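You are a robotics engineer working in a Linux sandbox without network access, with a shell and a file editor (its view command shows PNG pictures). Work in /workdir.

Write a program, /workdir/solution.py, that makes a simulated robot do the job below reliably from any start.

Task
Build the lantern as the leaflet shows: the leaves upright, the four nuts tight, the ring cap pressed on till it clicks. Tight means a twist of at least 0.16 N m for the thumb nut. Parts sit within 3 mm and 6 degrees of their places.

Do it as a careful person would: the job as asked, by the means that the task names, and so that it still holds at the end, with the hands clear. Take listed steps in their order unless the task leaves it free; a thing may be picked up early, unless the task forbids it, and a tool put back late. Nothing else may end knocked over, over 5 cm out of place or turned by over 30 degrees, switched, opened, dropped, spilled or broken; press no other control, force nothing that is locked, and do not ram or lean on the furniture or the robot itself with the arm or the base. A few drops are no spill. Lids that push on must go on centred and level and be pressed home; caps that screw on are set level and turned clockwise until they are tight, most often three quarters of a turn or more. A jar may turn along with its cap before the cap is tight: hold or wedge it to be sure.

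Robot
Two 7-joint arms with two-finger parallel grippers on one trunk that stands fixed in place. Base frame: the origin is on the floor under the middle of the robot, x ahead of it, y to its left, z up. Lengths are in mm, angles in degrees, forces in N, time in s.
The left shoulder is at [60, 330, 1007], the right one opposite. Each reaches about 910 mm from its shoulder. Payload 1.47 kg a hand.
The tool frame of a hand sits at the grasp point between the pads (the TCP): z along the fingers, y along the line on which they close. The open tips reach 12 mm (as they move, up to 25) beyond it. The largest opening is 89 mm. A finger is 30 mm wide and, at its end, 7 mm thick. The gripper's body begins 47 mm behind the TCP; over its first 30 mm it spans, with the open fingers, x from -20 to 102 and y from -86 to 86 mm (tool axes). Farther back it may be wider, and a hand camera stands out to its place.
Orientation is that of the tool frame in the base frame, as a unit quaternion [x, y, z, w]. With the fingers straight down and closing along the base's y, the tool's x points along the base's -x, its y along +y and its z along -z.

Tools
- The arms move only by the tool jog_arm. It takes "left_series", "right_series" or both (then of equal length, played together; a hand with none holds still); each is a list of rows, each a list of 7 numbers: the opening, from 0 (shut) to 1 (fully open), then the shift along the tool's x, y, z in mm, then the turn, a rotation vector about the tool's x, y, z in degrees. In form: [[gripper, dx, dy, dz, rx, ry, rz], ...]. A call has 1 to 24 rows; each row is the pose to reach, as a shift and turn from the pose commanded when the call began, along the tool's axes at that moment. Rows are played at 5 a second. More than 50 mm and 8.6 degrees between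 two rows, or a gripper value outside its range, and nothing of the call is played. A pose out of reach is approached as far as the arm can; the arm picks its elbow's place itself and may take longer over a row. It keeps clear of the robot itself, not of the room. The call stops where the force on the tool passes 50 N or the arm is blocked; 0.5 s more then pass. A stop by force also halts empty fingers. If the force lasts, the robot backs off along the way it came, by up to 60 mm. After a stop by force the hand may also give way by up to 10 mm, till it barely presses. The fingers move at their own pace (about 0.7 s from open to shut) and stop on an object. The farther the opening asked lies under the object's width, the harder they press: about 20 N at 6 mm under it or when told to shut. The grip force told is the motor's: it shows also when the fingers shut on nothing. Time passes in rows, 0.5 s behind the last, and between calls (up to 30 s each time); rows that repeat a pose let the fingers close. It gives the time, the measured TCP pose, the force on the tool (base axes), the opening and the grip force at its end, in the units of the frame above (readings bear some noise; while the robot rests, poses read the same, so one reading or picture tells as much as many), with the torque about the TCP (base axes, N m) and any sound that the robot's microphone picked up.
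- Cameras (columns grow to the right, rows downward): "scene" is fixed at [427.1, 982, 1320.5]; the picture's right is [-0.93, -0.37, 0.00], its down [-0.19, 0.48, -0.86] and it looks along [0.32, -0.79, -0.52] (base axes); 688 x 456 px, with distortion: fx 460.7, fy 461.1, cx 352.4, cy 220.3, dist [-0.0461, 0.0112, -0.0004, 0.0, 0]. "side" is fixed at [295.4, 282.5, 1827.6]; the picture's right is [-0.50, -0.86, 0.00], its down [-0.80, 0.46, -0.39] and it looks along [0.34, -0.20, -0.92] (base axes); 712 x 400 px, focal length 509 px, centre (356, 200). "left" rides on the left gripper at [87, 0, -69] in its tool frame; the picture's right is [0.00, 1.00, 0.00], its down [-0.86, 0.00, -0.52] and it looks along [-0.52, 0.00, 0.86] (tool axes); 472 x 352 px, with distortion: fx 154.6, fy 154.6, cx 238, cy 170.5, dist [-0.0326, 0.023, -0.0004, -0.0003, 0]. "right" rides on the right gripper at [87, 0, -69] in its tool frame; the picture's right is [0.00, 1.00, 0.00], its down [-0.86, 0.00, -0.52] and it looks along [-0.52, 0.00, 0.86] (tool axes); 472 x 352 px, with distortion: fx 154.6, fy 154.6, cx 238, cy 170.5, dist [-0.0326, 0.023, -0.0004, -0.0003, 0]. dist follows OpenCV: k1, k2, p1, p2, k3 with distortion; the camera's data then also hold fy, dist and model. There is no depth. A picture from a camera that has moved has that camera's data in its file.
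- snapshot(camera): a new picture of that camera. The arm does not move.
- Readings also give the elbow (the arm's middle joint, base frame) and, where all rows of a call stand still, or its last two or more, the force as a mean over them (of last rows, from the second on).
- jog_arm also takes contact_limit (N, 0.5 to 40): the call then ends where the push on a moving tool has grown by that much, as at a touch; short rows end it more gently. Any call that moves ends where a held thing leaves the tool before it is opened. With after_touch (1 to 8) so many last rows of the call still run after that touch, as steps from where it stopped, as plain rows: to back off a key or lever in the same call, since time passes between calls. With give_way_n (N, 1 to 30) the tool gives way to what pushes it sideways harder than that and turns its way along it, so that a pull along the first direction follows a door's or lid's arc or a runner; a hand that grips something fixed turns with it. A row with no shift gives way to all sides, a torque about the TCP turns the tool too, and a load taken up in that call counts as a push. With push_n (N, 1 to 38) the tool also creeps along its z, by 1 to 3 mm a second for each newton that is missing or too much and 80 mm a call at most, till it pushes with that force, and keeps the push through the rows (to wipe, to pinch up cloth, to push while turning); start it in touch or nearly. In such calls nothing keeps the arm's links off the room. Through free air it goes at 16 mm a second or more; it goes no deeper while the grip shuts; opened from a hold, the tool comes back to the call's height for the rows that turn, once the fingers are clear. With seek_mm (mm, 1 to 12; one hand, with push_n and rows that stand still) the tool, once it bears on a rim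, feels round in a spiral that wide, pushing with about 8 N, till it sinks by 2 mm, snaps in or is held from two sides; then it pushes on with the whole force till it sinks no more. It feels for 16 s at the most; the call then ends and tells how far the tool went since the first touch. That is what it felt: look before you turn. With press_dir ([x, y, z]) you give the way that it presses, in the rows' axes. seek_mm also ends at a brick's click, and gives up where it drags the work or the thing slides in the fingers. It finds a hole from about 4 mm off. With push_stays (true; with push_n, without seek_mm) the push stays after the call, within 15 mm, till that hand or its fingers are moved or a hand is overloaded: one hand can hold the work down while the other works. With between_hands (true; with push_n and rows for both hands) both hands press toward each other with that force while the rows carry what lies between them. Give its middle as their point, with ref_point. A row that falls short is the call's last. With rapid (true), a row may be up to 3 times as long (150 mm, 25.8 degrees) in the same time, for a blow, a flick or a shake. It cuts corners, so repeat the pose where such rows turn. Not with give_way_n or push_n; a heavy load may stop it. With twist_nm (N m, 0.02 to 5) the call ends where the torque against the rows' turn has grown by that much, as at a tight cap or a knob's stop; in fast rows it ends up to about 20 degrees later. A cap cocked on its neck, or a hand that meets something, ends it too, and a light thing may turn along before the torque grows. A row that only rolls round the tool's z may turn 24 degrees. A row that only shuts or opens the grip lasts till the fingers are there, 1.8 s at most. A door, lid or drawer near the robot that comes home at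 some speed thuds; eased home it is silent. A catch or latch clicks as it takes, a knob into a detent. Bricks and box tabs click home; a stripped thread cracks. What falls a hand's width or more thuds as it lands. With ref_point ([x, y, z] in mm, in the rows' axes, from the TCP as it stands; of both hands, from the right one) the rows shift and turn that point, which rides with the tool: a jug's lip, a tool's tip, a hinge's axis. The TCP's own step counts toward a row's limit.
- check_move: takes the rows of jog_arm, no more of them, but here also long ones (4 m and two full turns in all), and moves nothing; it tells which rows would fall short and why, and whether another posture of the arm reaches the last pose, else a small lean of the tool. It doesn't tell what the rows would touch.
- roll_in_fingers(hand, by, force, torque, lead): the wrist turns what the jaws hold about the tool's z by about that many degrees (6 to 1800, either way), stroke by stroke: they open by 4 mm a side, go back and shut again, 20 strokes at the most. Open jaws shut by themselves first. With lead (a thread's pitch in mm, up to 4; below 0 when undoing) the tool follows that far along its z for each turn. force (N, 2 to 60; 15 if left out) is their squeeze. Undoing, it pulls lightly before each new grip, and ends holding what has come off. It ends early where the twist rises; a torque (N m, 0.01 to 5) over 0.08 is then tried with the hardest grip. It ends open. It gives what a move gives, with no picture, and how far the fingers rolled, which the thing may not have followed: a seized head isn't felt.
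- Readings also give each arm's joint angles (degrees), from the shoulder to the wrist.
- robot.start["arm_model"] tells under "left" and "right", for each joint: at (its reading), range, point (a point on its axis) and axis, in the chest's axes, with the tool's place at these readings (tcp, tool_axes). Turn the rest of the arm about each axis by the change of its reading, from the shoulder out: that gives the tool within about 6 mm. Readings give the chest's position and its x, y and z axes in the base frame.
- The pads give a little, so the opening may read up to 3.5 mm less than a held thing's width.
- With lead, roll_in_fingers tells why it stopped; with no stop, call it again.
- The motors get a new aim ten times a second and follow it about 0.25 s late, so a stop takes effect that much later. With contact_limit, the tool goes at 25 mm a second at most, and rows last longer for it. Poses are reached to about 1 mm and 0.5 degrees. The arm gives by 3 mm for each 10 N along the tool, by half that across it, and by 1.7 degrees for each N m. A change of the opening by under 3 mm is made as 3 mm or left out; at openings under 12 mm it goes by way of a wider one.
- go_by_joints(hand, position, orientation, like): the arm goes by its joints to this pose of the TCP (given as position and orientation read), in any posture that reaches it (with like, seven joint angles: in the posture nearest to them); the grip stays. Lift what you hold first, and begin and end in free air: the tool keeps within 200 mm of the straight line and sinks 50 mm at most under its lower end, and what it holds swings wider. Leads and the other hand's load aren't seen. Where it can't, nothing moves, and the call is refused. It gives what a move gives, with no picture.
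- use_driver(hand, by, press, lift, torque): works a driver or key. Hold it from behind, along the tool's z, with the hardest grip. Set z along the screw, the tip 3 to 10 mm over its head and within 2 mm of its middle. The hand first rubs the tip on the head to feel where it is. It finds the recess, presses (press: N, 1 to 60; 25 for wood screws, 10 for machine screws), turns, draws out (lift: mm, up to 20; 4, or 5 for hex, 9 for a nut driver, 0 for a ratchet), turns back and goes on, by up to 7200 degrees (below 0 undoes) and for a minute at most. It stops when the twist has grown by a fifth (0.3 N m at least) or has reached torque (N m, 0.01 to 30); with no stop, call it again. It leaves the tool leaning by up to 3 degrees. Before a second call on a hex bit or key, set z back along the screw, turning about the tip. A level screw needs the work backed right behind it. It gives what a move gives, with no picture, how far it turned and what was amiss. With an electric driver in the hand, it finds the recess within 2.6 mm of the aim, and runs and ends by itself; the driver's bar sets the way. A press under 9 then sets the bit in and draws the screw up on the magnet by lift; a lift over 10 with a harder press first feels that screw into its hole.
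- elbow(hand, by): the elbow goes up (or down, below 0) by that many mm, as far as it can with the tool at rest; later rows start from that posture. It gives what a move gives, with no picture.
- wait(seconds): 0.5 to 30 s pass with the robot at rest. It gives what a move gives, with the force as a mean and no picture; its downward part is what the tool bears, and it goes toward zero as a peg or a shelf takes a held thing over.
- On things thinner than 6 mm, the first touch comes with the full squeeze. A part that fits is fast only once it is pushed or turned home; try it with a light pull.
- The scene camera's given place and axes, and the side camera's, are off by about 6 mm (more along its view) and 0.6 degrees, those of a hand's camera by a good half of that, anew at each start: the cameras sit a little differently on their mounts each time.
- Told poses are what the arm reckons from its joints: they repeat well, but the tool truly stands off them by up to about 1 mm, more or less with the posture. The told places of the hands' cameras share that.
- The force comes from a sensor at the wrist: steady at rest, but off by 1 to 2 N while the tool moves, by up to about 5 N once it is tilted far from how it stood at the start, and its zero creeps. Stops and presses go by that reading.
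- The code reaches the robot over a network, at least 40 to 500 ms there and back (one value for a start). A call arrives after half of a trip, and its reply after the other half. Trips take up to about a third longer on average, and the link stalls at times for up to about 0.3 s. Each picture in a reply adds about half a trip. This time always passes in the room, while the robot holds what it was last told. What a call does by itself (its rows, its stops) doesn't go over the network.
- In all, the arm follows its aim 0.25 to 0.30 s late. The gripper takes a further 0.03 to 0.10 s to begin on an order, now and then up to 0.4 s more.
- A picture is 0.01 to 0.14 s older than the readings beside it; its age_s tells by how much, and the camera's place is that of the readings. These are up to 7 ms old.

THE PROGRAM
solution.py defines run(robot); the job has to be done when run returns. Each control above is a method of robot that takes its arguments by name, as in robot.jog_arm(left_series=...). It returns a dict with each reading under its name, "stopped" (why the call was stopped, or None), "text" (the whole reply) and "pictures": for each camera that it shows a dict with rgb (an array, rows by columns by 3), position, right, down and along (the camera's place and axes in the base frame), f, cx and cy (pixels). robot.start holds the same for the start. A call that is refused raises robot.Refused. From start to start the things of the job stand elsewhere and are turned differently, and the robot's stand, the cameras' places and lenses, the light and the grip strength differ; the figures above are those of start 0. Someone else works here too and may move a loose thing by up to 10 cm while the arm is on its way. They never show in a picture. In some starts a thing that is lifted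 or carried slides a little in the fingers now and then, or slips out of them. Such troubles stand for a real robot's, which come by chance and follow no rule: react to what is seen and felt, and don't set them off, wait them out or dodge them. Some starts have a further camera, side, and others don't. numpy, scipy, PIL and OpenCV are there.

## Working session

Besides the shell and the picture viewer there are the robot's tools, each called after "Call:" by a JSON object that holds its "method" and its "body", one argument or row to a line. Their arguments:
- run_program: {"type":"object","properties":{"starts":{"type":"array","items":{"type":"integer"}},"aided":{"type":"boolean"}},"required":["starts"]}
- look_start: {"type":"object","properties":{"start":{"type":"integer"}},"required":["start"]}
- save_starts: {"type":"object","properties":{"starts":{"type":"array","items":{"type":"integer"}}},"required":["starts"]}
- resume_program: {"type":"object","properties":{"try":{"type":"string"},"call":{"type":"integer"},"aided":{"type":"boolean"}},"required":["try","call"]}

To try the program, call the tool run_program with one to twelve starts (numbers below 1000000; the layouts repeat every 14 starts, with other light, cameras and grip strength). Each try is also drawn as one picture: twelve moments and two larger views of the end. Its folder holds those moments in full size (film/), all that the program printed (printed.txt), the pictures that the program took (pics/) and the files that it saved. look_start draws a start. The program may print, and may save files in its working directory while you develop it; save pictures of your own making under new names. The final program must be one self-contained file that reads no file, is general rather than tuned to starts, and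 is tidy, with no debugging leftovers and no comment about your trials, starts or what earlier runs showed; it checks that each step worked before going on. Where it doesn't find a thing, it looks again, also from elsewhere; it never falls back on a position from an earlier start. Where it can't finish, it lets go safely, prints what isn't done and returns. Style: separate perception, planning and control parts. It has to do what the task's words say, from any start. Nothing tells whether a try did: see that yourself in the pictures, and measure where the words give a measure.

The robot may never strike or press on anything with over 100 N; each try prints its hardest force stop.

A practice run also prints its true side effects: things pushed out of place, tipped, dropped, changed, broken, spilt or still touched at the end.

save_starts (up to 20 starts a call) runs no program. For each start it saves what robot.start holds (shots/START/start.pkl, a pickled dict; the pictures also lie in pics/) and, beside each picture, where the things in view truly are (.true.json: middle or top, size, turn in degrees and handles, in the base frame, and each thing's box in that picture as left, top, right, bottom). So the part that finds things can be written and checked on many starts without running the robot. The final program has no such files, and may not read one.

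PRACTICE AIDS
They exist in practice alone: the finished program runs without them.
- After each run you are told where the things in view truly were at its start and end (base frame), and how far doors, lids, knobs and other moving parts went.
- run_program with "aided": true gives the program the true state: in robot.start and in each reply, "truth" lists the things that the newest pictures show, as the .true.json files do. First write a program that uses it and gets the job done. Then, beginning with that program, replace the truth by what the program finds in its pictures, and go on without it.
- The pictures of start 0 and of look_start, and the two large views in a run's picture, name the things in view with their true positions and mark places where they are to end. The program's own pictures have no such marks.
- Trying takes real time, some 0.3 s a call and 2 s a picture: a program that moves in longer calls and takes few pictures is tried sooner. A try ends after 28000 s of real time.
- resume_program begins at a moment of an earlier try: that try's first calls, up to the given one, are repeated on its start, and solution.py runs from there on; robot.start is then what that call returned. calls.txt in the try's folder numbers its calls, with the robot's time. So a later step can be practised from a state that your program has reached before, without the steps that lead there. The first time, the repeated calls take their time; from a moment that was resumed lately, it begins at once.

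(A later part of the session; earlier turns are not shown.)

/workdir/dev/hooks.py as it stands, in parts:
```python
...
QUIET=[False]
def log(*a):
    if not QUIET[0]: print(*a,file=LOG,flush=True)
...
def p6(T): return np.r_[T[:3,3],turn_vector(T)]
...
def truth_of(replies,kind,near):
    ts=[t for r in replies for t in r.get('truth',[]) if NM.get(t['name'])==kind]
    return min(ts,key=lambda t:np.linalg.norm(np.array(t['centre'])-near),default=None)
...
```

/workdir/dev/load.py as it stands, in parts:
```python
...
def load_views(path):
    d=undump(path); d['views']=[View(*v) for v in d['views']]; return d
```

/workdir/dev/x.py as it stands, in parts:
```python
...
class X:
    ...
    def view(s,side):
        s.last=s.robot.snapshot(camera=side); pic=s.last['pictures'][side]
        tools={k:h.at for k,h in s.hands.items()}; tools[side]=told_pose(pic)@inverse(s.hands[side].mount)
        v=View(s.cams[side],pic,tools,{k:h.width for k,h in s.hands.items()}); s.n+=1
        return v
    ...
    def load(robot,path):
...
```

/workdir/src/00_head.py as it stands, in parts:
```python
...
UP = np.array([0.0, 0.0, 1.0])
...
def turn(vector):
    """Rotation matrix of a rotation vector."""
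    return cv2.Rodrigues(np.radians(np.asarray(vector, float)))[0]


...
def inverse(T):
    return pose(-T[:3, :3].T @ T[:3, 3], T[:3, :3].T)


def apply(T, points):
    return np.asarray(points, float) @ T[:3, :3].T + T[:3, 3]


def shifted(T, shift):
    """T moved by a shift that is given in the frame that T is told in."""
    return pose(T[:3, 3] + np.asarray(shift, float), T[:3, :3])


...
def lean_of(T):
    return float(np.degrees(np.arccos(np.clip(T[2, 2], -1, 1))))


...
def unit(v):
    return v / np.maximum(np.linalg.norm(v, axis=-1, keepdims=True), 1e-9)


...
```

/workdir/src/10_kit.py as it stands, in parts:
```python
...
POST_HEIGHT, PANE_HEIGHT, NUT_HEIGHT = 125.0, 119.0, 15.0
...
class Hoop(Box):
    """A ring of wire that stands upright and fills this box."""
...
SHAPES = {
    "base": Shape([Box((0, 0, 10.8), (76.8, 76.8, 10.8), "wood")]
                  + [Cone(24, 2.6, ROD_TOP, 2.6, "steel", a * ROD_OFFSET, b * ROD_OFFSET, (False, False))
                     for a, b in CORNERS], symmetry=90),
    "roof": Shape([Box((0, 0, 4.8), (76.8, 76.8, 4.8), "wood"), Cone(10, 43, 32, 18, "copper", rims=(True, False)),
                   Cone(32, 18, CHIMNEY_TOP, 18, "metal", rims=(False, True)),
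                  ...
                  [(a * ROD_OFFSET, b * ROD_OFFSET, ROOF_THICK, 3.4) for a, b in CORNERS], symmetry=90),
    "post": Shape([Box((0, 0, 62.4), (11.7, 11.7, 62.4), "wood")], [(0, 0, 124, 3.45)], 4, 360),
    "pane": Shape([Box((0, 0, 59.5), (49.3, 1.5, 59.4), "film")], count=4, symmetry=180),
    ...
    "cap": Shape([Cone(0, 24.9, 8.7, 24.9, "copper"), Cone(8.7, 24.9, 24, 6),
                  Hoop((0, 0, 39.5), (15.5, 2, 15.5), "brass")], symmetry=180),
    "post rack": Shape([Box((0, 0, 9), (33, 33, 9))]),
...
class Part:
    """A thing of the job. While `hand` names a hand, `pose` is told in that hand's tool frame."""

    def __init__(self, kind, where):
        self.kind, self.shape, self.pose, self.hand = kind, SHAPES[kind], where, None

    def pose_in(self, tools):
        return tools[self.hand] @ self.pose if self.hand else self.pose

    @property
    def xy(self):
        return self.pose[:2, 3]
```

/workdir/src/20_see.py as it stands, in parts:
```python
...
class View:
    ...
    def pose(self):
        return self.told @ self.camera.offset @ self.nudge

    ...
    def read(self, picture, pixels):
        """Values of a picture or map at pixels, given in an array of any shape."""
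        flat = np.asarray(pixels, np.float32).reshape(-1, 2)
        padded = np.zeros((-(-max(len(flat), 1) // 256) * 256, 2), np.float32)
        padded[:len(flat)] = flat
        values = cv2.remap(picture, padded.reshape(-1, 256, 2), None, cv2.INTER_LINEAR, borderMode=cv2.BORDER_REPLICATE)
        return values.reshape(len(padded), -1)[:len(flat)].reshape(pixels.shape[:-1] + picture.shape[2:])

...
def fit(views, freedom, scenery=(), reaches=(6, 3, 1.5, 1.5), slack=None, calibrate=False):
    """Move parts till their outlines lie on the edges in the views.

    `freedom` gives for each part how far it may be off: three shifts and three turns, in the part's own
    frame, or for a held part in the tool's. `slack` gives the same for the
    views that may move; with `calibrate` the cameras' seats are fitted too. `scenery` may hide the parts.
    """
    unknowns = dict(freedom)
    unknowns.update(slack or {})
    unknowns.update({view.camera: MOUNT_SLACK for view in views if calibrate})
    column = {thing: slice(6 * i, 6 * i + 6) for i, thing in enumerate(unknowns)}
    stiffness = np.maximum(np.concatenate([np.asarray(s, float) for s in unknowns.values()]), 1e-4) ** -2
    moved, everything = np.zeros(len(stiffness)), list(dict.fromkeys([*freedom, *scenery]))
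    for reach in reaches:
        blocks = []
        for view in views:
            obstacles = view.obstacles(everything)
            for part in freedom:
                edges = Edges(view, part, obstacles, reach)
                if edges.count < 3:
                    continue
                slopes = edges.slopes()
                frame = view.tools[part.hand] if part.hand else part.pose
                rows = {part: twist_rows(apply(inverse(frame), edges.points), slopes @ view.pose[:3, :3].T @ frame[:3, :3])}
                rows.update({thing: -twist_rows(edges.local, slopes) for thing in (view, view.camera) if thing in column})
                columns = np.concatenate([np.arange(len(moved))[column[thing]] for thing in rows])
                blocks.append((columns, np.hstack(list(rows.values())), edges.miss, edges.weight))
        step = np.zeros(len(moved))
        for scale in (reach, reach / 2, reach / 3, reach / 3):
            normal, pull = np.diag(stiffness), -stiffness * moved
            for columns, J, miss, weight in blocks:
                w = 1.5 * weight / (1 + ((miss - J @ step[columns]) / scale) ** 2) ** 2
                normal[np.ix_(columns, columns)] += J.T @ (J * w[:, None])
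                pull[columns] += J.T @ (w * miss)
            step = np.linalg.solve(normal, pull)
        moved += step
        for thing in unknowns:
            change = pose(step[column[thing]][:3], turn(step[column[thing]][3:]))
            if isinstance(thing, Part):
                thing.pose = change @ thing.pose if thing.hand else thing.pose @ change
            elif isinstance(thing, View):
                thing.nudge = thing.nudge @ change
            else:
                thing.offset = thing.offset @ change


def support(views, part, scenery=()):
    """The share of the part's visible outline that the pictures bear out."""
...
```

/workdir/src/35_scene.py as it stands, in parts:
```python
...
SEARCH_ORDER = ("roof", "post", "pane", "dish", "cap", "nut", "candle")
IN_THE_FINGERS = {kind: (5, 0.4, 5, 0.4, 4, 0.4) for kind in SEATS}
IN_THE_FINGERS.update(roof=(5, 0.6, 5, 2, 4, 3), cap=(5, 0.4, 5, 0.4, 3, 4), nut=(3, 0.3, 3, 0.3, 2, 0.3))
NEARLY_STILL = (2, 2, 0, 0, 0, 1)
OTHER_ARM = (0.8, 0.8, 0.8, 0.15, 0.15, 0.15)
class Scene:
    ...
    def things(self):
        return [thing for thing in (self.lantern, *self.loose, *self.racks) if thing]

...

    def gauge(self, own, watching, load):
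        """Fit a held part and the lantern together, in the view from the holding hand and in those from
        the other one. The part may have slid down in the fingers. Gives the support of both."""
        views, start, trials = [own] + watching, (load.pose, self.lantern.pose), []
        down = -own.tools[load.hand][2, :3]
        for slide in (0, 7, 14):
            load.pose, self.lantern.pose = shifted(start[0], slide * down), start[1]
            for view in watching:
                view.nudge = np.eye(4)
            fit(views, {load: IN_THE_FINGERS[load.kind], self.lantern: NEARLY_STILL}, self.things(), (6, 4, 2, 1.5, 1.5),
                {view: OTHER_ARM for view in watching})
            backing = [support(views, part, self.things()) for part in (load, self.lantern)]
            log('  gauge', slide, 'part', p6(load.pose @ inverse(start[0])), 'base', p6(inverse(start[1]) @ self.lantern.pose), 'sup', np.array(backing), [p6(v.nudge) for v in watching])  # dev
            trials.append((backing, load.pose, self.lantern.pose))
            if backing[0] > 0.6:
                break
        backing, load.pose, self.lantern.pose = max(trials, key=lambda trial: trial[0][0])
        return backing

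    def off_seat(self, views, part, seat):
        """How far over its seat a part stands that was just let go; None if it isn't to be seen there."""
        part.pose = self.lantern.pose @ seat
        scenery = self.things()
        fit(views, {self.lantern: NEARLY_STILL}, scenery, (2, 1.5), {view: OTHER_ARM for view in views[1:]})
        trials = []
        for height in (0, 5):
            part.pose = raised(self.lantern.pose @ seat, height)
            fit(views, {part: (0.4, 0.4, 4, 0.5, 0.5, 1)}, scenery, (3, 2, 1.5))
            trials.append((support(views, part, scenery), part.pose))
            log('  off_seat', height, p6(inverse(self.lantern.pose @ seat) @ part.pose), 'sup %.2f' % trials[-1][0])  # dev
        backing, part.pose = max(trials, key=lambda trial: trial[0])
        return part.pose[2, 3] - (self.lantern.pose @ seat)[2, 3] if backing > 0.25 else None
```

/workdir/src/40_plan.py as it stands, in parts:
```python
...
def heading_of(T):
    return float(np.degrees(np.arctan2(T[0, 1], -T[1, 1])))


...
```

View /workdir/view/a.png

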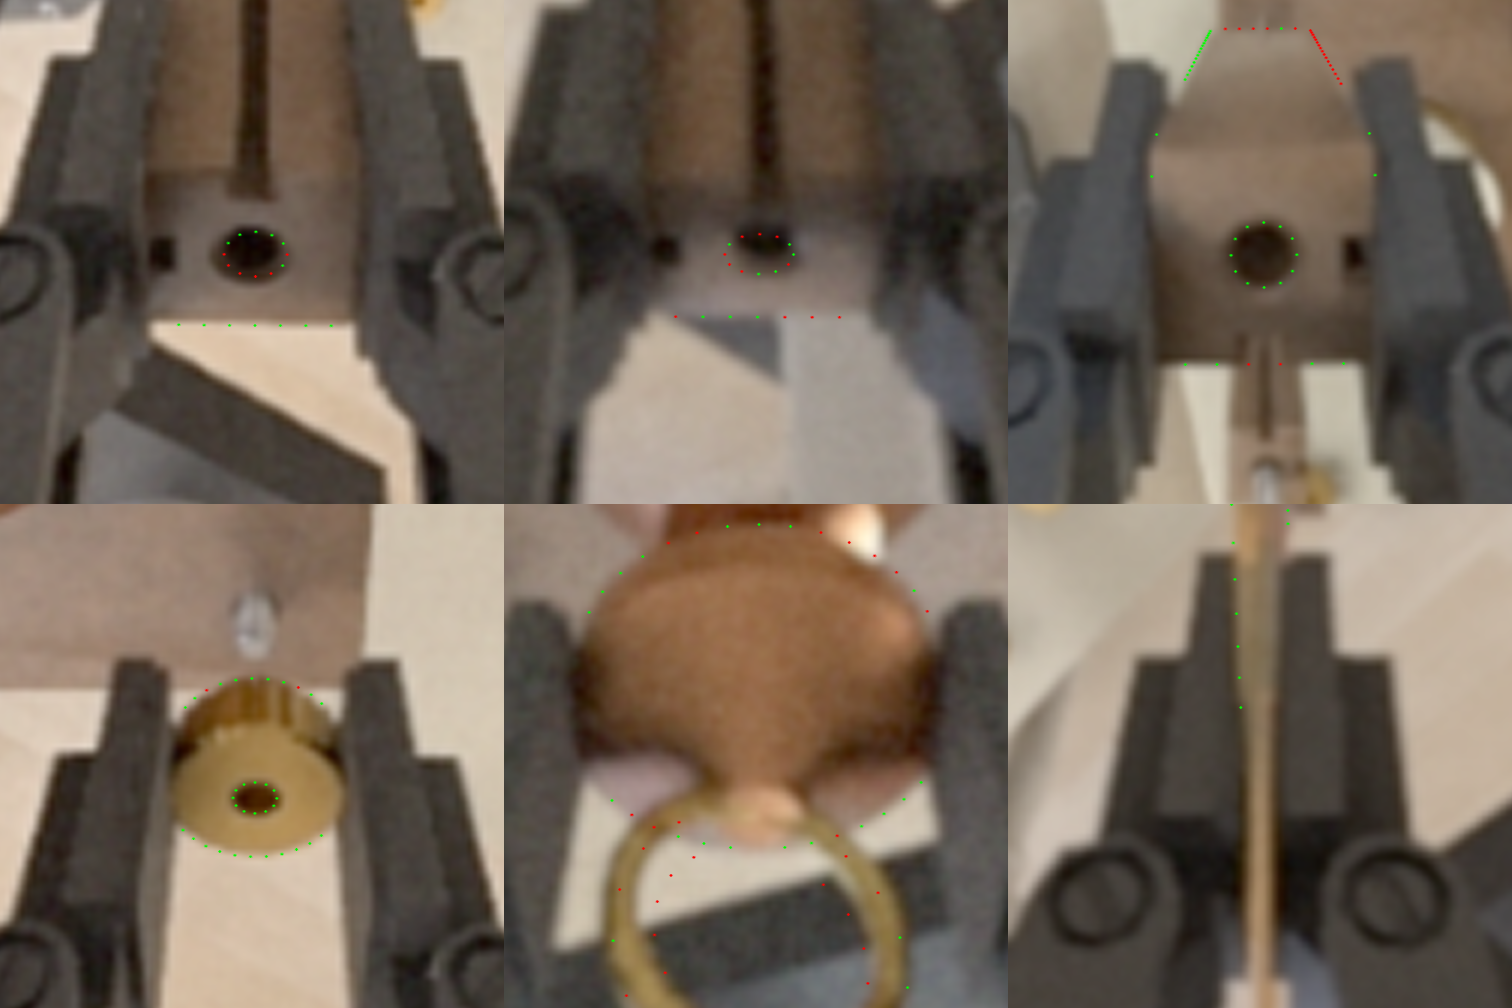

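```bash
cd /workdir && python3 - <<'E'
p='/workdir/src/10_kit.py'; s=open(p).read()
s=s.replace("[(0, 0, 124, 3.45)], 4, 360)","[(0, 0, POST_HEIGHT, 3.6)], 4, 360)")
s=s.replace("Hoop((0, 0, 39.5), (15.5, 2, 15.5), \"brass\")","Hoop((0, 0, 39.5), (15.5, 1.5, 15.5), \"brass\")")
s=s.replace('''    @property
    def xy(self):''','''    def own_axes(self):
        """The frame in which the part's freedom is told, in its own. For a held part this lies at the TCP,
        with z along the part and y along the line on which the fingers close."""
        if not self.hand:
            return np.eye(4)
        tool = inverse(self.pose)
        x = unit(np.cross(tool[:3, 1], UP))
        return pose(tool[:3, 3], np.array([x, np.cross(UP, x), UP]).T)

    @property
    def xy(self):''')
open(p,'w').write(s)
p='/workdir/src/20_see.py'; s=open(p).read()
s=s.replace("frame = view.tools[part.hand] if part.hand else part.pose","frame = part.pose_in(view.tools) @ part.own_axes()")
s=s.replace("thing.pose = change @ thing.pose if thing.hand else thing.pose @ change","thing.pose = thing.pose @ thing.own_axes() @ change @ inverse(thing.own_axes())")
s=s.replace('''three shifts and three turns, in the part's own
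    frame, or for a held part in the tool's. `slack` gives the same for the
    views that may move; with''','''three shifts and three turns along its own axes.
    `slack` gives the same for the views that may move; with''')
open(p,'w').write(s)
p='/workdir/src/35_scene.py'; s=open(p).read()
a=s.index('IN_THE_FINGERS = {'); b=s.index('NEARLY_STILL')
s=s[:a]+'''HELD_FAST, SLID, SWUNG = (3, 0.3, 0.15, 0.1, 0.1, 0.1), (3, 0.3, 3, 0.1, 0.15, 0.1), (5, 0.3, 4, 0.1, 5, 0.1)
ROUND_GRIPS = ("roof", "cap")
'''+s[b:]
a=s.index('    def gauge'); b=s.index('    def off_seat')
s=s[:a]+'''    def gauge(self, own, watching, load):
        """Fit a held part and the lantern together, in the view from the holding hand and in those from
        the other one. The part counts as held fast unless the pictures show that it has slid or swung.
        Gives the support of both."""
        views, start, scenery = [own] + watching, load.pose, self.things()
        slack = {view: OTHER_ARM for view in watching}
        before = self.lantern.pose  # dev
        fit(views, {self.lantern: NEARLY_STILL}, scenery, (5, 3, 1.5), slack)
        ways = [-start[:3, 2]] + ([UP] if start[2, 2] > -0.98 else [])
        guesses = [(0.0, HELD_FAST, start), (0.1, SWUNG, start)]
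        guesses += [(0.05, SLID, shifted(start, slide * way)) for way in ways for slide in range(-5, 35, 5)]
        trials = []
        for handicap, freedom, guess in guesses:
            load.pose, freedom = guess, freedom[:5] + (3 if load.kind in ROUND_GRIPS else freedom[5],)
            fit(views, {load: freedom}, scenery, (4, 2, 1.5))
            trials.append((support(views, load, scenery) - handicap, freedom, load.pose))
        best = int(np.argmax([trial[0] for trial in trials]))
        _, freedom, load.pose = trials[best]
        fit(views, {load: freedom, self.lantern: NEARLY_STILL}, scenery, (2, 1.5), slack)
        backing = [support(views, part, scenery) for part in (load, self.lantern)]
        self.trials = [trial[0] for trial in trials]  # dev
        log('  gauge', best, 'part', p6(inverse(load.own_axes()) @ inverse(start) @ load.pose @ load.own_axes()), 'base', p6(inverse(before) @ self.lantern.pose), 'sup', np.array(backing), np.array(self.trials))  # dev
        return backing

'''+s[b:]
open(p,'w').write(s)
E
cat > dev/test_gauge.py <<'E'
exec(open('/workdir/dev/load.py').read())
QUIET[0]=True
def rebuild(sc):
    for p in sc.loose: p.shape=SHAPES[p.kind]
rows={}
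for run in sys.argv[2:]:
    fs=sorted(glob.glob(f'/workdir/runs/{run}/v*.pkl'))
    for prev,f in zip(fs,fs[1:]):
        kind=f.split('_')[-1][:-4]
        if '_gauge_' not in f or '_pre_' not in prev or (sys.argv[1]!='all' and kind not in sys.argv[1]): continue
        d=load_views(f); sc,vs,p=d['scene'],d['views'],d['part']; rebuild(sc); st=p.pose; t0=time.time()
        b=sc.gauge(vs[0],vs[1:],p); T=p.pose_in(vs[0].tools); rs=[{'truth':t} for t in d['truth']]
        c=apply(T,(0,0,p.shape.height/2)); t=truth_of(rs,kind,c); tb=truth_of(rs,'base',c)
        if not t: continue
        e=c-t['centre']; eb=(sc.lantern.pose[:3,3]-tb['centre'])*(1,1,0) if tb else 0*e
        R=turn((0,0,heading_of(vs[0].tools[p.hand]))); rel=R.T@(e-eb); tr=np.array(sc.trials)
        ch=p6(inverse(p.own_axes())@inverse(st)@p.pose@p.own_axes())
        rows.setdefault(kind,[]).append(rel)
        print(run[9:],f.split('/')[-1][1:4],kind,'t%.0f'%(180-lean_of(st)),'hyp',tr.argmax(),'moved %.1f %.1f %.1f°'%(ch[0],ch[2],ch[4]),'err',rel.round(1),'sup %.2f %.2f'%tuple(b),'lead %.2f %.2f'%(tr[0]-tr[1],tr[0]-tr[2:].max()),'%.1fs'%(time.time()-t0))
for k,v in rows.items(): print(k,'mean',np.mean(v,0),'sd',np.std(v,0))
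E
(python3 dev/test_gauge.py all 013_start0 013_start8 > /tmp/d1.txt 2>&1 & python3 dev/test_gauge.py all 013_start3 013_start1 > /tmp/d2.txt 2>&1; wait); cat /tmp/d1.txt /tmp/d2.txt | sort -k3,3 -s | sed 's/  */ /g'
```

```text
candle mean [ 0.14 -0.02 -0.54] sd [0.11 0.28 0.48]
roof mean [ 0.65 1.34 -0.74] sd [0. 0. 0.]
cap mean [ 1.2 0.94 -0.02] sd [0. 0. 0.]
dish mean [ 0.31 0.64 -0.44] sd [0.8 0.39 0.71]
candle mean [ 1.25 -0.21 0.45] sd [0.35 0.13 0.22]
nut mean [ 5.75 28.15 5.99] sd [13.16 48.97 14.06]
post mean [-0.22 -0.09 0.43] sd [0.5 0.49 1.02]
post mean [-0.92 -0.02 0.38] sd [1.19 0.54 1.36]
nut mean [-29.3 -28.8 6.08] sd [48.86 50.91 13.58]
pane mean [0.03 0.55 0.82] sd [0.86 0.31 0.35]
dish mean [0.09 0.07 0.39] sd [0.03 0.08 0.34]
pane mean [0.28 0.31 1.33] sd [1.11 0.54 0.63]
roof mean [1.24 1.68 0.87] sd [0. 0. 0.]
cap mean [1.43 0.95 0.25] sd [0. 0. 0.]
0 012 candle t0 hyp 0 moved 1.7 0.0 -0.0° err [ 0.2 0.3 -1. ] sup 0.76 0.90 lead 0.08 0.04 0.4s
8 015 candle t0 hyp 0 moved 1.2 -0.0 -0.0° err [ 0. -0.3 -0.1] sup 0.85 0.83 lead 0.11 0.07 0.4s
3 013 candle t0 hyp 0 moved 3.7 -0.1 -0.0° err [ 0.9 -0.3 0.2] sup 0.77 0.77 lead 0.08 0.04 0.4s
1 014 candle t0 hyp 0 moved -0.9 -0.1 -0.0° err [ 1.6 -0.1 0.7] sup 0.86 0.93 lead 0.18 0.14 0.5s
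0 061 cap t0 hyp 0 moved 1.0 0.0 -0.0° err [ 1.2 0.9 -0. ] sup 0.49 0.71 lead 0.09 0.07 0.5s
3 060 cap t0 hyp 1 moved 0.1 -0.2 -3.2° err [1.4 0.9 0.3] sup 0.60 0.62 lead -0.15 -0.05 0.5s
0 008 dish t0 hyp 0 moved 0.7 -0.1 0.0° err [0.1 0.1 0.7] sup 0.86 0.86 lead 0.10 0.05 0.4s
8 011 dish t0 hyp 0 moved -1.3 -0.1 0.0° err [ 0.1 -0. 0. ] sup 0.94 0.81 lead 0.10 0.05 0.4s
3 009 dish t0 hyp 0 moved 2.1 0.0 -0.0° err [-0.5 0.3 -1.1] sup 0.92 0.71 lead 0.10 0.05 0.4s
1 010 dish t0 hyp 0 moved 0.2 -0.1 0.0° err [1.1 1. 0.3] sup 0.94 0.87 lead 0.17 0.06 0.4s
0 046 nut t0 hyp 4 moved 3.4 -3.8 0.0° err [-3.3 0.9 -3.4] sup 0.95 0.68 lead -0.01 -0.06 0.5s
0 050 nut t0 hyp 0 moved -0.3 -0.0 0.0° err [-113.9 -117. 29.5] sup 0.96 0.74 lead 0.08 0.03 0.5s
0 053 nut t0 hyp 0 moved 1.5 -0.0 0.0° err [-0.7 0.7 -0.6] sup 0.99 0.62 lead 0.09 0.04 0.4s
0 058 nut t0 hyp 0 moved 1.4 -0.0 0.0° err [ 0.7 0.2 -1.2] sup 0.90 0.69 lead 0.10 0.05 0.5s
3 047 nut t0 hyp 4 moved 3.4 -2.8 -0.0° err [-3.2 0.5 -3.2] sup 0.98 0.62 lead -0.02 -0.21 0.5s
3 050 nut t0 hyp 0 moved 0.6 -0.0 0.0° err [ 28.5 113. 30.3] sup 0.92 0.64 lead 0.15 0.02 0.5s
3 054 nut t0 hyp 4 moved 1.9 -2.2 0.0° err [-2. -0.1 -2.6] sup 0.98 0.69 lead 0.01 -0.06 0.5s
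3 057 nut t0 hyp 0 moved 0.8 -0.0 0.0° err [-0.3 -0.7 -0.5] sup 1.00 0.63 lead 0.17 0.05 0.5s
0 029 pane t0 hyp 2 moved 1.2 -0.9 -0.0° err [0.1 1. 1.3] sup 0.93 0.64 lead 0.04 -0.02 0.4s
0 032 pane t0 hyp 2 moved -0.1 1.9 0.1° err [0.8 0. 0.7] sup 0.85 0.69 lead -0.11 -0.16 0.4s
0 035 pane t0 hyp 3 moved -4.7 2.7 0.1° err [1.1 0.5 1.1] sup 0.94 0.68 lead -0.14 -0.19 0.5s
0 039 pane t6 hyp 3 moved -2.4 1.9 -0.0° err [-0.5 0.7 0.7] sup 0.83 0.61 lead 0.02 -0.03 0.4s
8 036 pane t6 hyp 8 moved -1.2 -20.7 0.1° err [-1.3 0.5 0.3] sup 0.87 0.68 lead 0.11 -0.20 0.4s
3 029 pane t0 hyp 3 moved -1.5 3.0 0.0° err [1. 0.8 0.8] sup 0.69 0.67 lead -0.10 -0.14 0.5s
3 033 pane t0 hyp 0 moved 4.4 -0.1 -0.0° err [-1. -0.3 1.9] sup 0.64 0.60 lead 0.06 0.02 0.5s
3 037 pane t0 hyp 2 moved 0.6 1.9 0.0° err [2.2 0.8 1.4] sup 0.72 0.62 lead -0.10 -0.15 0.5s
3 040 pane t0 hyp 0 moved 4.9 0.0 -0.0° err [1.1 0. 0.2] sup 0.67 0.59 lead 0.11 0.06 0.4s
1 032 pane t6 hyp 5 moved 0.1 -1.8 0.0° err [0.1 1. 2.2] sup 0.86 0.71 lead -0.03 -0.06 0.4s
1 035 pane t6 hyp 0 moved 0.9 0.1 -0.0° err [-0.7 0.4 1.1] sup 0.95 0.71 lead 0.09 0.04 0.4s
1 038 pane t12 hyp 10 moved -1.0 1.7 0.0° err [-0.8 -0.5 1.8] sup 0.98 0.69 lead -0.07 -0.12 0.6s
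0 016 post t6 hyp 0 moved 1.7 -0.0 -0.0° err [-0.7 0.2 0.7] sup 0.74 0.87 lead 0.07 0.01 0.4s
0 019 post t30 hyp 1 moved -1.9 1.8 -0.8° err [ 0.2 0.2 -0.3] sup 0.68 0.76 lead -0.02 0.01 0.6s
0 022 post t0 hyp 0 moved 1.2 0.0 0.0° err [-0. 0.2 -0.6] sup 0.76 0.73 lead 0.12 0.07 0.4s
0 026 post t30 hyp 3 moved -0.6 2.6 0.0° err [0.9 0.5 0. ] sup 0.58 0.77 lead 0.00 -0.04 0.7s
8 020 post t6 hyp 0 moved 0.0 -0.0 -0.0° err [-2.1 -0.2 -0.9] sup 0.79 0.82 lead 0.07 0.01 0.4s
8 023 post t0 hyp 5 moved 1.0 -12.4 0.0° err [-2.9 -1.2 3.6] sup 0.61 0.68 lead 0.08 -0.13 0.5s
8 030 post t30 hyp 1 moved -2.7 0.1 -0.9° err [-1.5 -0.4 -0.4] sup 0.60 0.81 lead -0.02 0.00 0.7s
8 033 post t24 hyp 0 moved 1.1 -0.0 -0.0° err [-1.2 0.5 1. ] sup 0.39 0.77 lead 0.02 0.03 0.7s
3 017 post t0 hyp 0 moved -1.0 0.0 0.0° err [0.2 0.6 1.3] sup 0.81 0.77 lead 0.10 0.02 0.4s
3 020 post t0 hyp 0 moved 1.6 0.0 -0.0° err [ 0. -0.2 0.3] sup 0.87 0.68 lead 0.10 0.04 0.4s
3 023 post t18 hyp 0 moved -1.6 -0.0 -0.0° err [ 0.6 -0.1 0.7] sup 0.65 0.76 lead 0.11 0.06 0.7s
3 026 post t12 hyp 0 moved 0.1 0.0 -0.0° err [-0.2 0.4 -0.5] sup 0.57 0.81 lead 0.02 0.06 0.7s
1 019 post t6 hyp 0 moved 0.0 0.0 -0.0° err [-0.9 -1. 0.1] sup 0.77 0.87 lead 0.07 0.02 0.4s
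1 022 post t30 hyp 5 moved -1.2 -1.4 -0.0° err [-0.1 -0.2 -1.6] sup 0.49 0.84 lead 0.02 -0.01 0.6s
1 025 post t30 hyp 0 moved 1.0 -0.0 -0.0° err [-0.3 -0.5 1.8] sup 0.45 0.76 lead 0.05 0.02 0.6s
1 028 post t42 hyp 2 moved -2.2 2.1 0.1° err [-1. 0.3 1.3] sup 0.79 0.67 lead 0.06 -0.02 0.6s
0 043 roof t12 hyp 0 moved -0.4 0.4 0.1° err [ 0.7 1.3 -0.7] sup 0.72 0.60 lead 0.10 0.06 1.0s
3 044 roof t0 hyp 0 moved -0.4 -0.2 -0.0° err [1.2 1.7 0.9] sup 0.69 0.58 lead 0.06 0.00 0.7s
```

```bash
cd /workdir; wc -l src/*; cat src/00_head.py src/10_kit.py
```

```text
   87 src/00_head.py
  239 src/10_kit.py
  264 src/20_see.py
  257 src/30_find.py
  136 src/35_scene.py
  418 src/40_plan.py
  194 src/50_control.py
  196 src/60_skills.py
  134 src/70_job.py
 1925 total
"""Builds the leaf lantern with two arms.

Parts of this file: frames, the kit's shapes, perception, planning, control, the job.
Lengths are in mm, angles in degrees, forces in N. A pose is a 4 x 4 matrix.
"""
import itertools

import cv2
import numpy as np
from scipy import ndimage
from scipy.optimize import linear_sum_assignment
from scipy.spatial import KDTree
from scipy.spatial.transform import Rotation

# ======================================================================================
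# Frames
# ======================================================================================

UP = np.array([0.0, 0.0, 1.0])


def pose(position=(0, 0, 0), rotation=None):
    T = np.eye(4)
    T[:3, 3] = position
    if rotation is not None:
        T[:3, :3] = rotation
    return T


def turn(vector):
    """Rotation matrix of a rotation vector."""
    return cv2.Rodrigues(np.radians(np.asarray(vector, float)))[0]


def turn_vector(R):
    return Rotation.from_matrix(R[:3, :3]).as_rotvec(degrees=True)


def upright(x, y, z, yaw=0.0):
    return pose((x, y, z), turn((0, 0, yaw)))


def inverse(T):
    return pose(-T[:3, :3].T @ T[:3, 3], T[:3, :3].T)


def apply(T, points):
    return np.asarray(points, float) @ T[:3, :3].T + T[:3, 3]


def shifted(T, shift):
    """T moved by a shift that is given in the frame that T is told in."""
    return pose(T[:3, 3] + np.asarray(shift, float), T[:3, :3])


def raised(T, height):
    return shifted(T, (0, 0, height))


def yaw_of(T):
    return float(np.degrees(np.arctan2(T[1, 0], T[0, 0])))


def lean_of(T):
    return float(np.degrees(np.arccos(np.clip(T[2, 2], -1, 1))))


def wrap(angle, period=360.0):
    return (angle + period / 2) % period - period / 2


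def unit(v):
    return v / np.maximum(np.linalg.norm(v, axis=-1, keepdims=True), 1e-9)


def direction(heading):
    return np.array([np.cos(np.radians(heading)), np.sin(np.radians(heading)), 0.0])


def distance(A, B):
    return float(np.linalg.norm(A[:3, 3] - B[:3, 3]))


def tool_pose(position, heading, tilt=0.0):
    """Fingers down, the camera on the side of `heading`, the finger tips swung that way by `tilt`."""
    return pose(position, turn((0, 0, heading)) @ turn((0, -tilt, 0)) @ np.diag([1.0, -1.0, -1.0]))


# ======================================================================================
# Shapes of the kit's parts and of the grippers
# ======================================================================================

TABLE = 740.0
BASE_THICK, ROOF_THICK, POCKET = 22.0, 10.0, 5.0
ROD_OFFSET, ROD_TOP = 58.0, 163.0
POST_HEIGHT, PANE_HEIGHT, NUT_HEIGHT = 125.0, 119.0, 15.0
RACK_THICK, RACK_FLOOR = 18.0, 6.0
CHIMNEY_TOP, STUD_TOP = 60.0, 68.0
THREAD_PITCH = 1.0
FULL_OPENING = 88.8
CORNERS = ((-1, -1), (1, -1), (1, 1), (-1, 1))
BOX_CORNERS = np.array(list(itertools.product((-1, 1), repeat=3)))


def line_samples(a, b, pitch, outward):
    """Rows of (point, tangent, outward direction) along a straight edge."""
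    length = np.linalg.norm(b - a)
    n = int(np.clip(round(length / pitch), 2, 24))
    s = ((np.arange(n) + 1) / (n + 1))[:, None]
    return np.hstack([a + s * (b - a), np.tile((b - a) / length, (n, 1)), np.tile(outward, (n, 1))])


def circle_samples(centre, radius, pitch):
    n = int(np.clip(round(2 * np.pi * radius / pitch), 12, 40))
    t = np.arange(n) * 2 * np.pi / n
    radial = np.stack([np.cos(t), np.sin(t), 0 * t], 1)
    return np.hstack([centre + radius * radial, np.cross(UP, radial), radial])


class Box:
    """A solid; `material` is what it looks like, None if its outline isn't to be used."""

    def __init__(self, centre, half, material=None):
        self.centre, self.half, self.material = np.array(centre, float), np.array(half, float), material

    def moved(self, T):
        return Box(apply(T, self.centre), np.abs(T[:3, :3]) @ self.half, self.material)

    def hull(self, grow=0.0):
        return self.centre + (self.half + grow) * BOX_CORNERS

    def skin(self, pitch):
        axes = [np.linspace(-h, h, int(2 * h / pitch) + 2) for h in self.half]
        points = np.stack(np.meshgrid(*axes), -1).reshape(-1, 3)
        return self.centre + points[(np.abs(points) > self.half - 1e-6).any(1)]

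    def gap(self, points):
        d = np.abs(points - self.centre) - self.half
        return np.linalg.norm(np.maximum(d, 0), axis=1) + np.minimum(d.max(1), 0)

    def hides(self, points, eye, grow):
        half = np.maximum(self.half + grow, 0.05)
        start, step = points - self.centre, eye - points
        step = np.where(np.abs(step) < 1e-9, 1e-9, step)
        a, b = (-half - start) / step, (half - start) / step
        return np.maximum(np.minimum(a, b).max(1), 0) < np.minimum(np.maximum(a, b).min(1), 1)

    def outline(self, eye, pitch):
        sight, edges = eye - self.centre, []
        for k, (si, sj) in itertools.product(range(3), CORNERS):
            i, j = (k + 1) % 3, (k + 2) % 3
            if self.half[k] > 3 and (si * sight[i] > self.half[i]) != (sj * sight[j] > self.half[j]):
                outward = si * np.eye(3)[i] + sj * np.eye(3)[j]
                middle, along = self.centre + outward * self.half, np.eye(3)[k] * self.half
                edges.append(line_samples(middle - along, middle + along, pitch, outward))
        return edges


class Cone:
    """An upright solid of radius r0 at the height z0 and r1 at z1."""

    def __init__(self, z0, r0, z1, r1, material=None, x=0.0, y=0.0, rims=(True, True)):
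        self.z0, self.r0, self.z1, self.r1, self.material, self.rims = z0, r0, z1, r1, material, rims
        self.axis, self.slope = np.array([x, y, 0.0]), (r1 - r0) / (z1 - z0)

    def moved(self, T):
        x, y, z = apply(T, self.axis)
        return Cone(self.z0 + z, self.r0, self.z1 + z, self.r1, self.material, x, y, self.rims)

    def hull(self, grow=0.0):
        return np.vstack([circle_samples(self.axis + z * UP, r + grow, 1e3)[:, :3]
                          for z, r in ((self.z0 - grow, self.r0), (self.z1 + grow, self.r1))])

    def skin(self, pitch):
        heights = np.linspace(self.z0, self.z1, int((self.z1 - self.z0) / pitch) + 2)
        rings = [(z, self.r0 + self.slope * (z - self.z0)) for z in heights] + [(self.z1, self.r1 / 2)]
        return np.vstack([circle_samples(self.axis + z * UP, r, pitch)[::1 if r > 4 else 3, :3] for z, r in rings])

    def gap(self, points):
        p = points - self.axis
        z = np.clip(p[:, 2], self.z0, self.z1)
        d = np.stack([(np.hypot(p[:, 0], p[:, 1]) - self.r0 - self.slope * (z - self.z0)) / np.hypot(1, self.slope),
                      np.maximum(self.z0 - p[:, 2], p[:, 2] - self.z1)], 1)
        return np.linalg.norm(np.maximum(d, 0), axis=1) + np.minimum(d.max(1), 0)

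    def hides(self, points, eye, grow):
        start, step = points - self.axis, eye - points
        dz = np.where(np.abs(step[:, 2]) < 1e-9, 1e-9, step[:, 2])
        a, b = (self.z0 - grow - start[:, 2]) / dz, (self.z1 + grow - start[:, 2]) / dz
        enter, leave = np.maximum(np.minimum(a, b), 0), np.minimum(np.maximum(a, b), 1)
        r, dr = self.r0 + grow + self.slope * (start[:, 2] - self.z0), self.slope * dz
        A = (step[:, :2] ** 2).sum(1) - dr ** 2
        B = (start[:, :2] * step[:, :2]).sum(1) - r * dr
        C = (start[:, :2] ** 2).sum(1) - r ** 2
        nearest = np.clip(-B / np.maximum(A, 1e-9), enter, leave)
        return (enter < leave) & (np.min([A * t * t + 2 * B * t + C for t in (enter, nearest, leave)], 0) < 0)

    def outline(self, eye, pitch):
        sight, edges = eye - self.axis, []
        radius = self.r0 + self.slope * (sight[2] - self.z0)
        ends = ((self.z0, self.r0, sight[2] < self.z0), (self.z1, self.r1, sight[2] > self.z1))
        for z, r, face_seen in itertools.compress(ends, self.rims):
            rim = circle_samples(self.axis + z * UP, r, pitch)
            edges.append(rim[(rim[:, 6:] @ sight > radius) != face_seen])
        aside = np.hypot(sight[0], sight[1])
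        if aside > abs(radius) and self.z1 - self.z0 > 6:
            for sign in (-1, 1):
                radial = direction(np.degrees(np.arctan2(sight[1], sight[0]) + sign * np.arccos(radius / aside)))
                edges.append(line_samples(self.axis + self.r0 * radial + self.z0 * UP,
                                          self.axis + self.r1 * radial + self.z1 * UP, pitch, radial))
        return edges


class Hoop(Box):
    """A ring of wire that stands upright and fills this box."""

    def moved(self, T):
        box = super().moved(T)
        return Hoop(box.centre, box.half, self.material)

    def hides(self, points, eye, grow):
        return np.zeros(len(points), bool)

    def outline(self, eye, pitch):
        wire, level = self.half.min(), np.eye(3)[self.half[:2].argmax()]
        angles = np.radians(np.arange(-50, 231, 20))[:, None]
        middle = self.centre + (self.half[2] - wire) * (np.cos(angles) * level + np.sin(angles) * UP)
        tangent = np.cos(angles) * UP - np.sin(angles) * level
        aside = unit(np.cross(tangent, eye - middle))
        return [np.hstack([middle + sign * wire * aside, tangent, sign * aside]) for sign in (-1, 1)]


class Shape:
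    """Solids and dark holes (x, y, z, radius) in a frame at the middle of the part's foot."""

    def __init__(self, solids, holes=(), count=1, symmetry=0):
        self.solids, self.holes, self.count, self.symmetry = solids, holes, count, symmetry
        self.hull = np.vstack([solid.hull() for solid in solids])
        self.skin = np.vstack([solid.skin(8.0) for solid in solids])
        self.height = self.hull[:, 2].max()
        self.radius = np.hypot(self.hull[:, 0], self.hull[:, 1]).max()

    def joined(self, other, seat):
        """This shape with another one mounted on it, at right angles."""
        return Shape(self.solids + [solid.moved(seat) for solid in other.solids], symmetry=self.symmetry)

    def outline(self, eye, pitch):
        """Pairs of (material, samples) for the edges that may show from `eye`."""
        edges = [(s.material, e) for s in self.solids if s.material for e in s.outline(eye, pitch)]
        return edges + [("hole", circle_samples(np.array([x, y, z]), r, pitch))
                        for x, y, z, r in self.holes if eye[2] - z > 0.3 * np.hypot(eye[0] - x, eye[1] - y)]


SHAPES = {
    "base": Shape([Box((0, 0, 10.8), (76.8, 76.8, 10.8), "wood")]
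                  + [Cone(24, 2.6, ROD_TOP, 2.6, "steel", a * ROD_OFFSET, b * ROD_OFFSET, (False, False))
                     for a, b in CORNERS], symmetry=90),
    "roof": Shape([Box((0, 0, 4.8), (76.8, 76.8, 4.8), "wood"), Cone(10, 43, 32, 18, "copper", rims=(True, False)),
                   Cone(32, 18, CHIMNEY_TOP, 18, "metal", rims=(False, True)),
                   Cone(CHIMNEY_TOP, 8, STUD_TOP, 8, "metal", rims=(False, True))],
                  [(a * ROD_OFFSET, b * ROD_OFFSET, ROOF_THICK, 3.4) for a, b in CORNERS], symmetry=90),
    "post": Shape([Box((0, 0, 62.4), (11.7, 11.7, 62.4), "wood")], [(0, 0, POST_HEIGHT, 3.6)], 4, 360),
    "pane": Shape([Box((0, 0, 59.5), (49.3, 1.5, 59.4), "film")], count=4, symmetry=180),
    "dish": Shape([Cone(0, 26.8, 20, 26.8, "brass")]),
    "candle": Shape([Cone(0, 20.6, 70, 20.6, "wax"), Cone(70, 1, 77, 1)]),
    "nut": Shape([Cone(0, 7.5, 4.5, 7.5), Cone(4.5, 11.4, NUT_HEIGHT, 11.4, "brass")], [(0, 0, NUT_HEIGHT, 2.85)], 4),
    "cap": Shape([Cone(0, 24.9, 8.7, 24.9, "copper"), Cone(8.7, 24.9, 24, 6),
                  Hoop((0, 0, 39.5), (15.5, 1.5, 15.5), "brass")], symmetry=180),
    "post rack": Shape([Box((0, 0, 9), (33, 33, 9))]),
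    "pane rack": Shape([Box((0, 0, 9), (64, 34, 9))]),
}

# Where each part belongs, in the base's frame, in the leaflet's order.
POST_FOOT = BASE_THICK - POCKET
ROOF_FOOT = POST_FOOT + POST_HEIGHT
SEATS = {
    "dish": [upright(0, 0, POST_FOOT)],
    "candle": [upright(0, 0, POST_FOOT + 4)],
    "post": [upright(0, 0, POST_FOOT, yaw) @ upright(-ROD_OFFSET, -ROD_OFFSET, 0) for yaw in range(0, 360, 90)],
    "pane": [upright(0, 0, BASE_THICK, yaw) @ upright(0, ROD_OFFSET, 0) for yaw in range(0, 360, 90)],
    "roof": [upright(0, 0, ROOF_FOOT)],
    "nut": [upright(a * ROD_OFFSET, b * ROD_OFFSET, ROOF_FOOT + ROOF_THICK) for a, b in CORNERS],
    "cap": [upright(0, 0, ROOF_FOOT + CHIMNEY_TOP)],
}

HAND_CAMERA = Box((70, 0, -82), (33, 45, 34))


def tip_reach(opening):
    """How far the finger tips stand beyond the TCP; they swing on 55 mm links."""
    return np.sqrt(55.0 ** 2 - (35.5 - (FULL_OPENING - opening) / 2) ** 2) - 30.0


def gripper_solids(opening):
    """Body, knuckles and fingers in the tool frame."""
    tip, half = tip_reach(opening), opening / 2
    solids = [Box((0, 0, -61), (29, 50, 14)), Box((0, 0, -160), (39, 52, 85))]
    for side in (-1, 1):
        solids += [Box((0, side * (half + 4), tip - 19), (15, 4, 19)),
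                   Box((0, side * (half + 13), tip - 42), (14, 13, 12)),
                   Box((0, side * (half + 22), tip - 62), (15, 20, 14))]
    return solids


class Part:
    """A thing of the job. While `hand` names a hand, `pose` is told in that hand's tool frame."""

    def __init__(self, kind, where):
        self.kind, self.shape, self.pose, self.hand = kind, SHAPES[kind], where, None

    def pose_in(self, tools):
        return tools[self.hand] @ self.pose if self.hand else self.pose

    def own_axes(self):
        """The frame in which the part's freedom is told, in its own. For a held part this lies at the TCP,
        with z along the part and y along the line on which the fingers close."""
        if not self.hand:
            return np.eye(4)
        tool = inverse(self.pose)
        x = unit(np.cross(tool[:3, 1], UP))
        return pose(tool[:3, 3], np.array([x, np.cross(UP, x), UP]).T)

    @property
    def xy(self):
        return self.pose[:2, 3]
```

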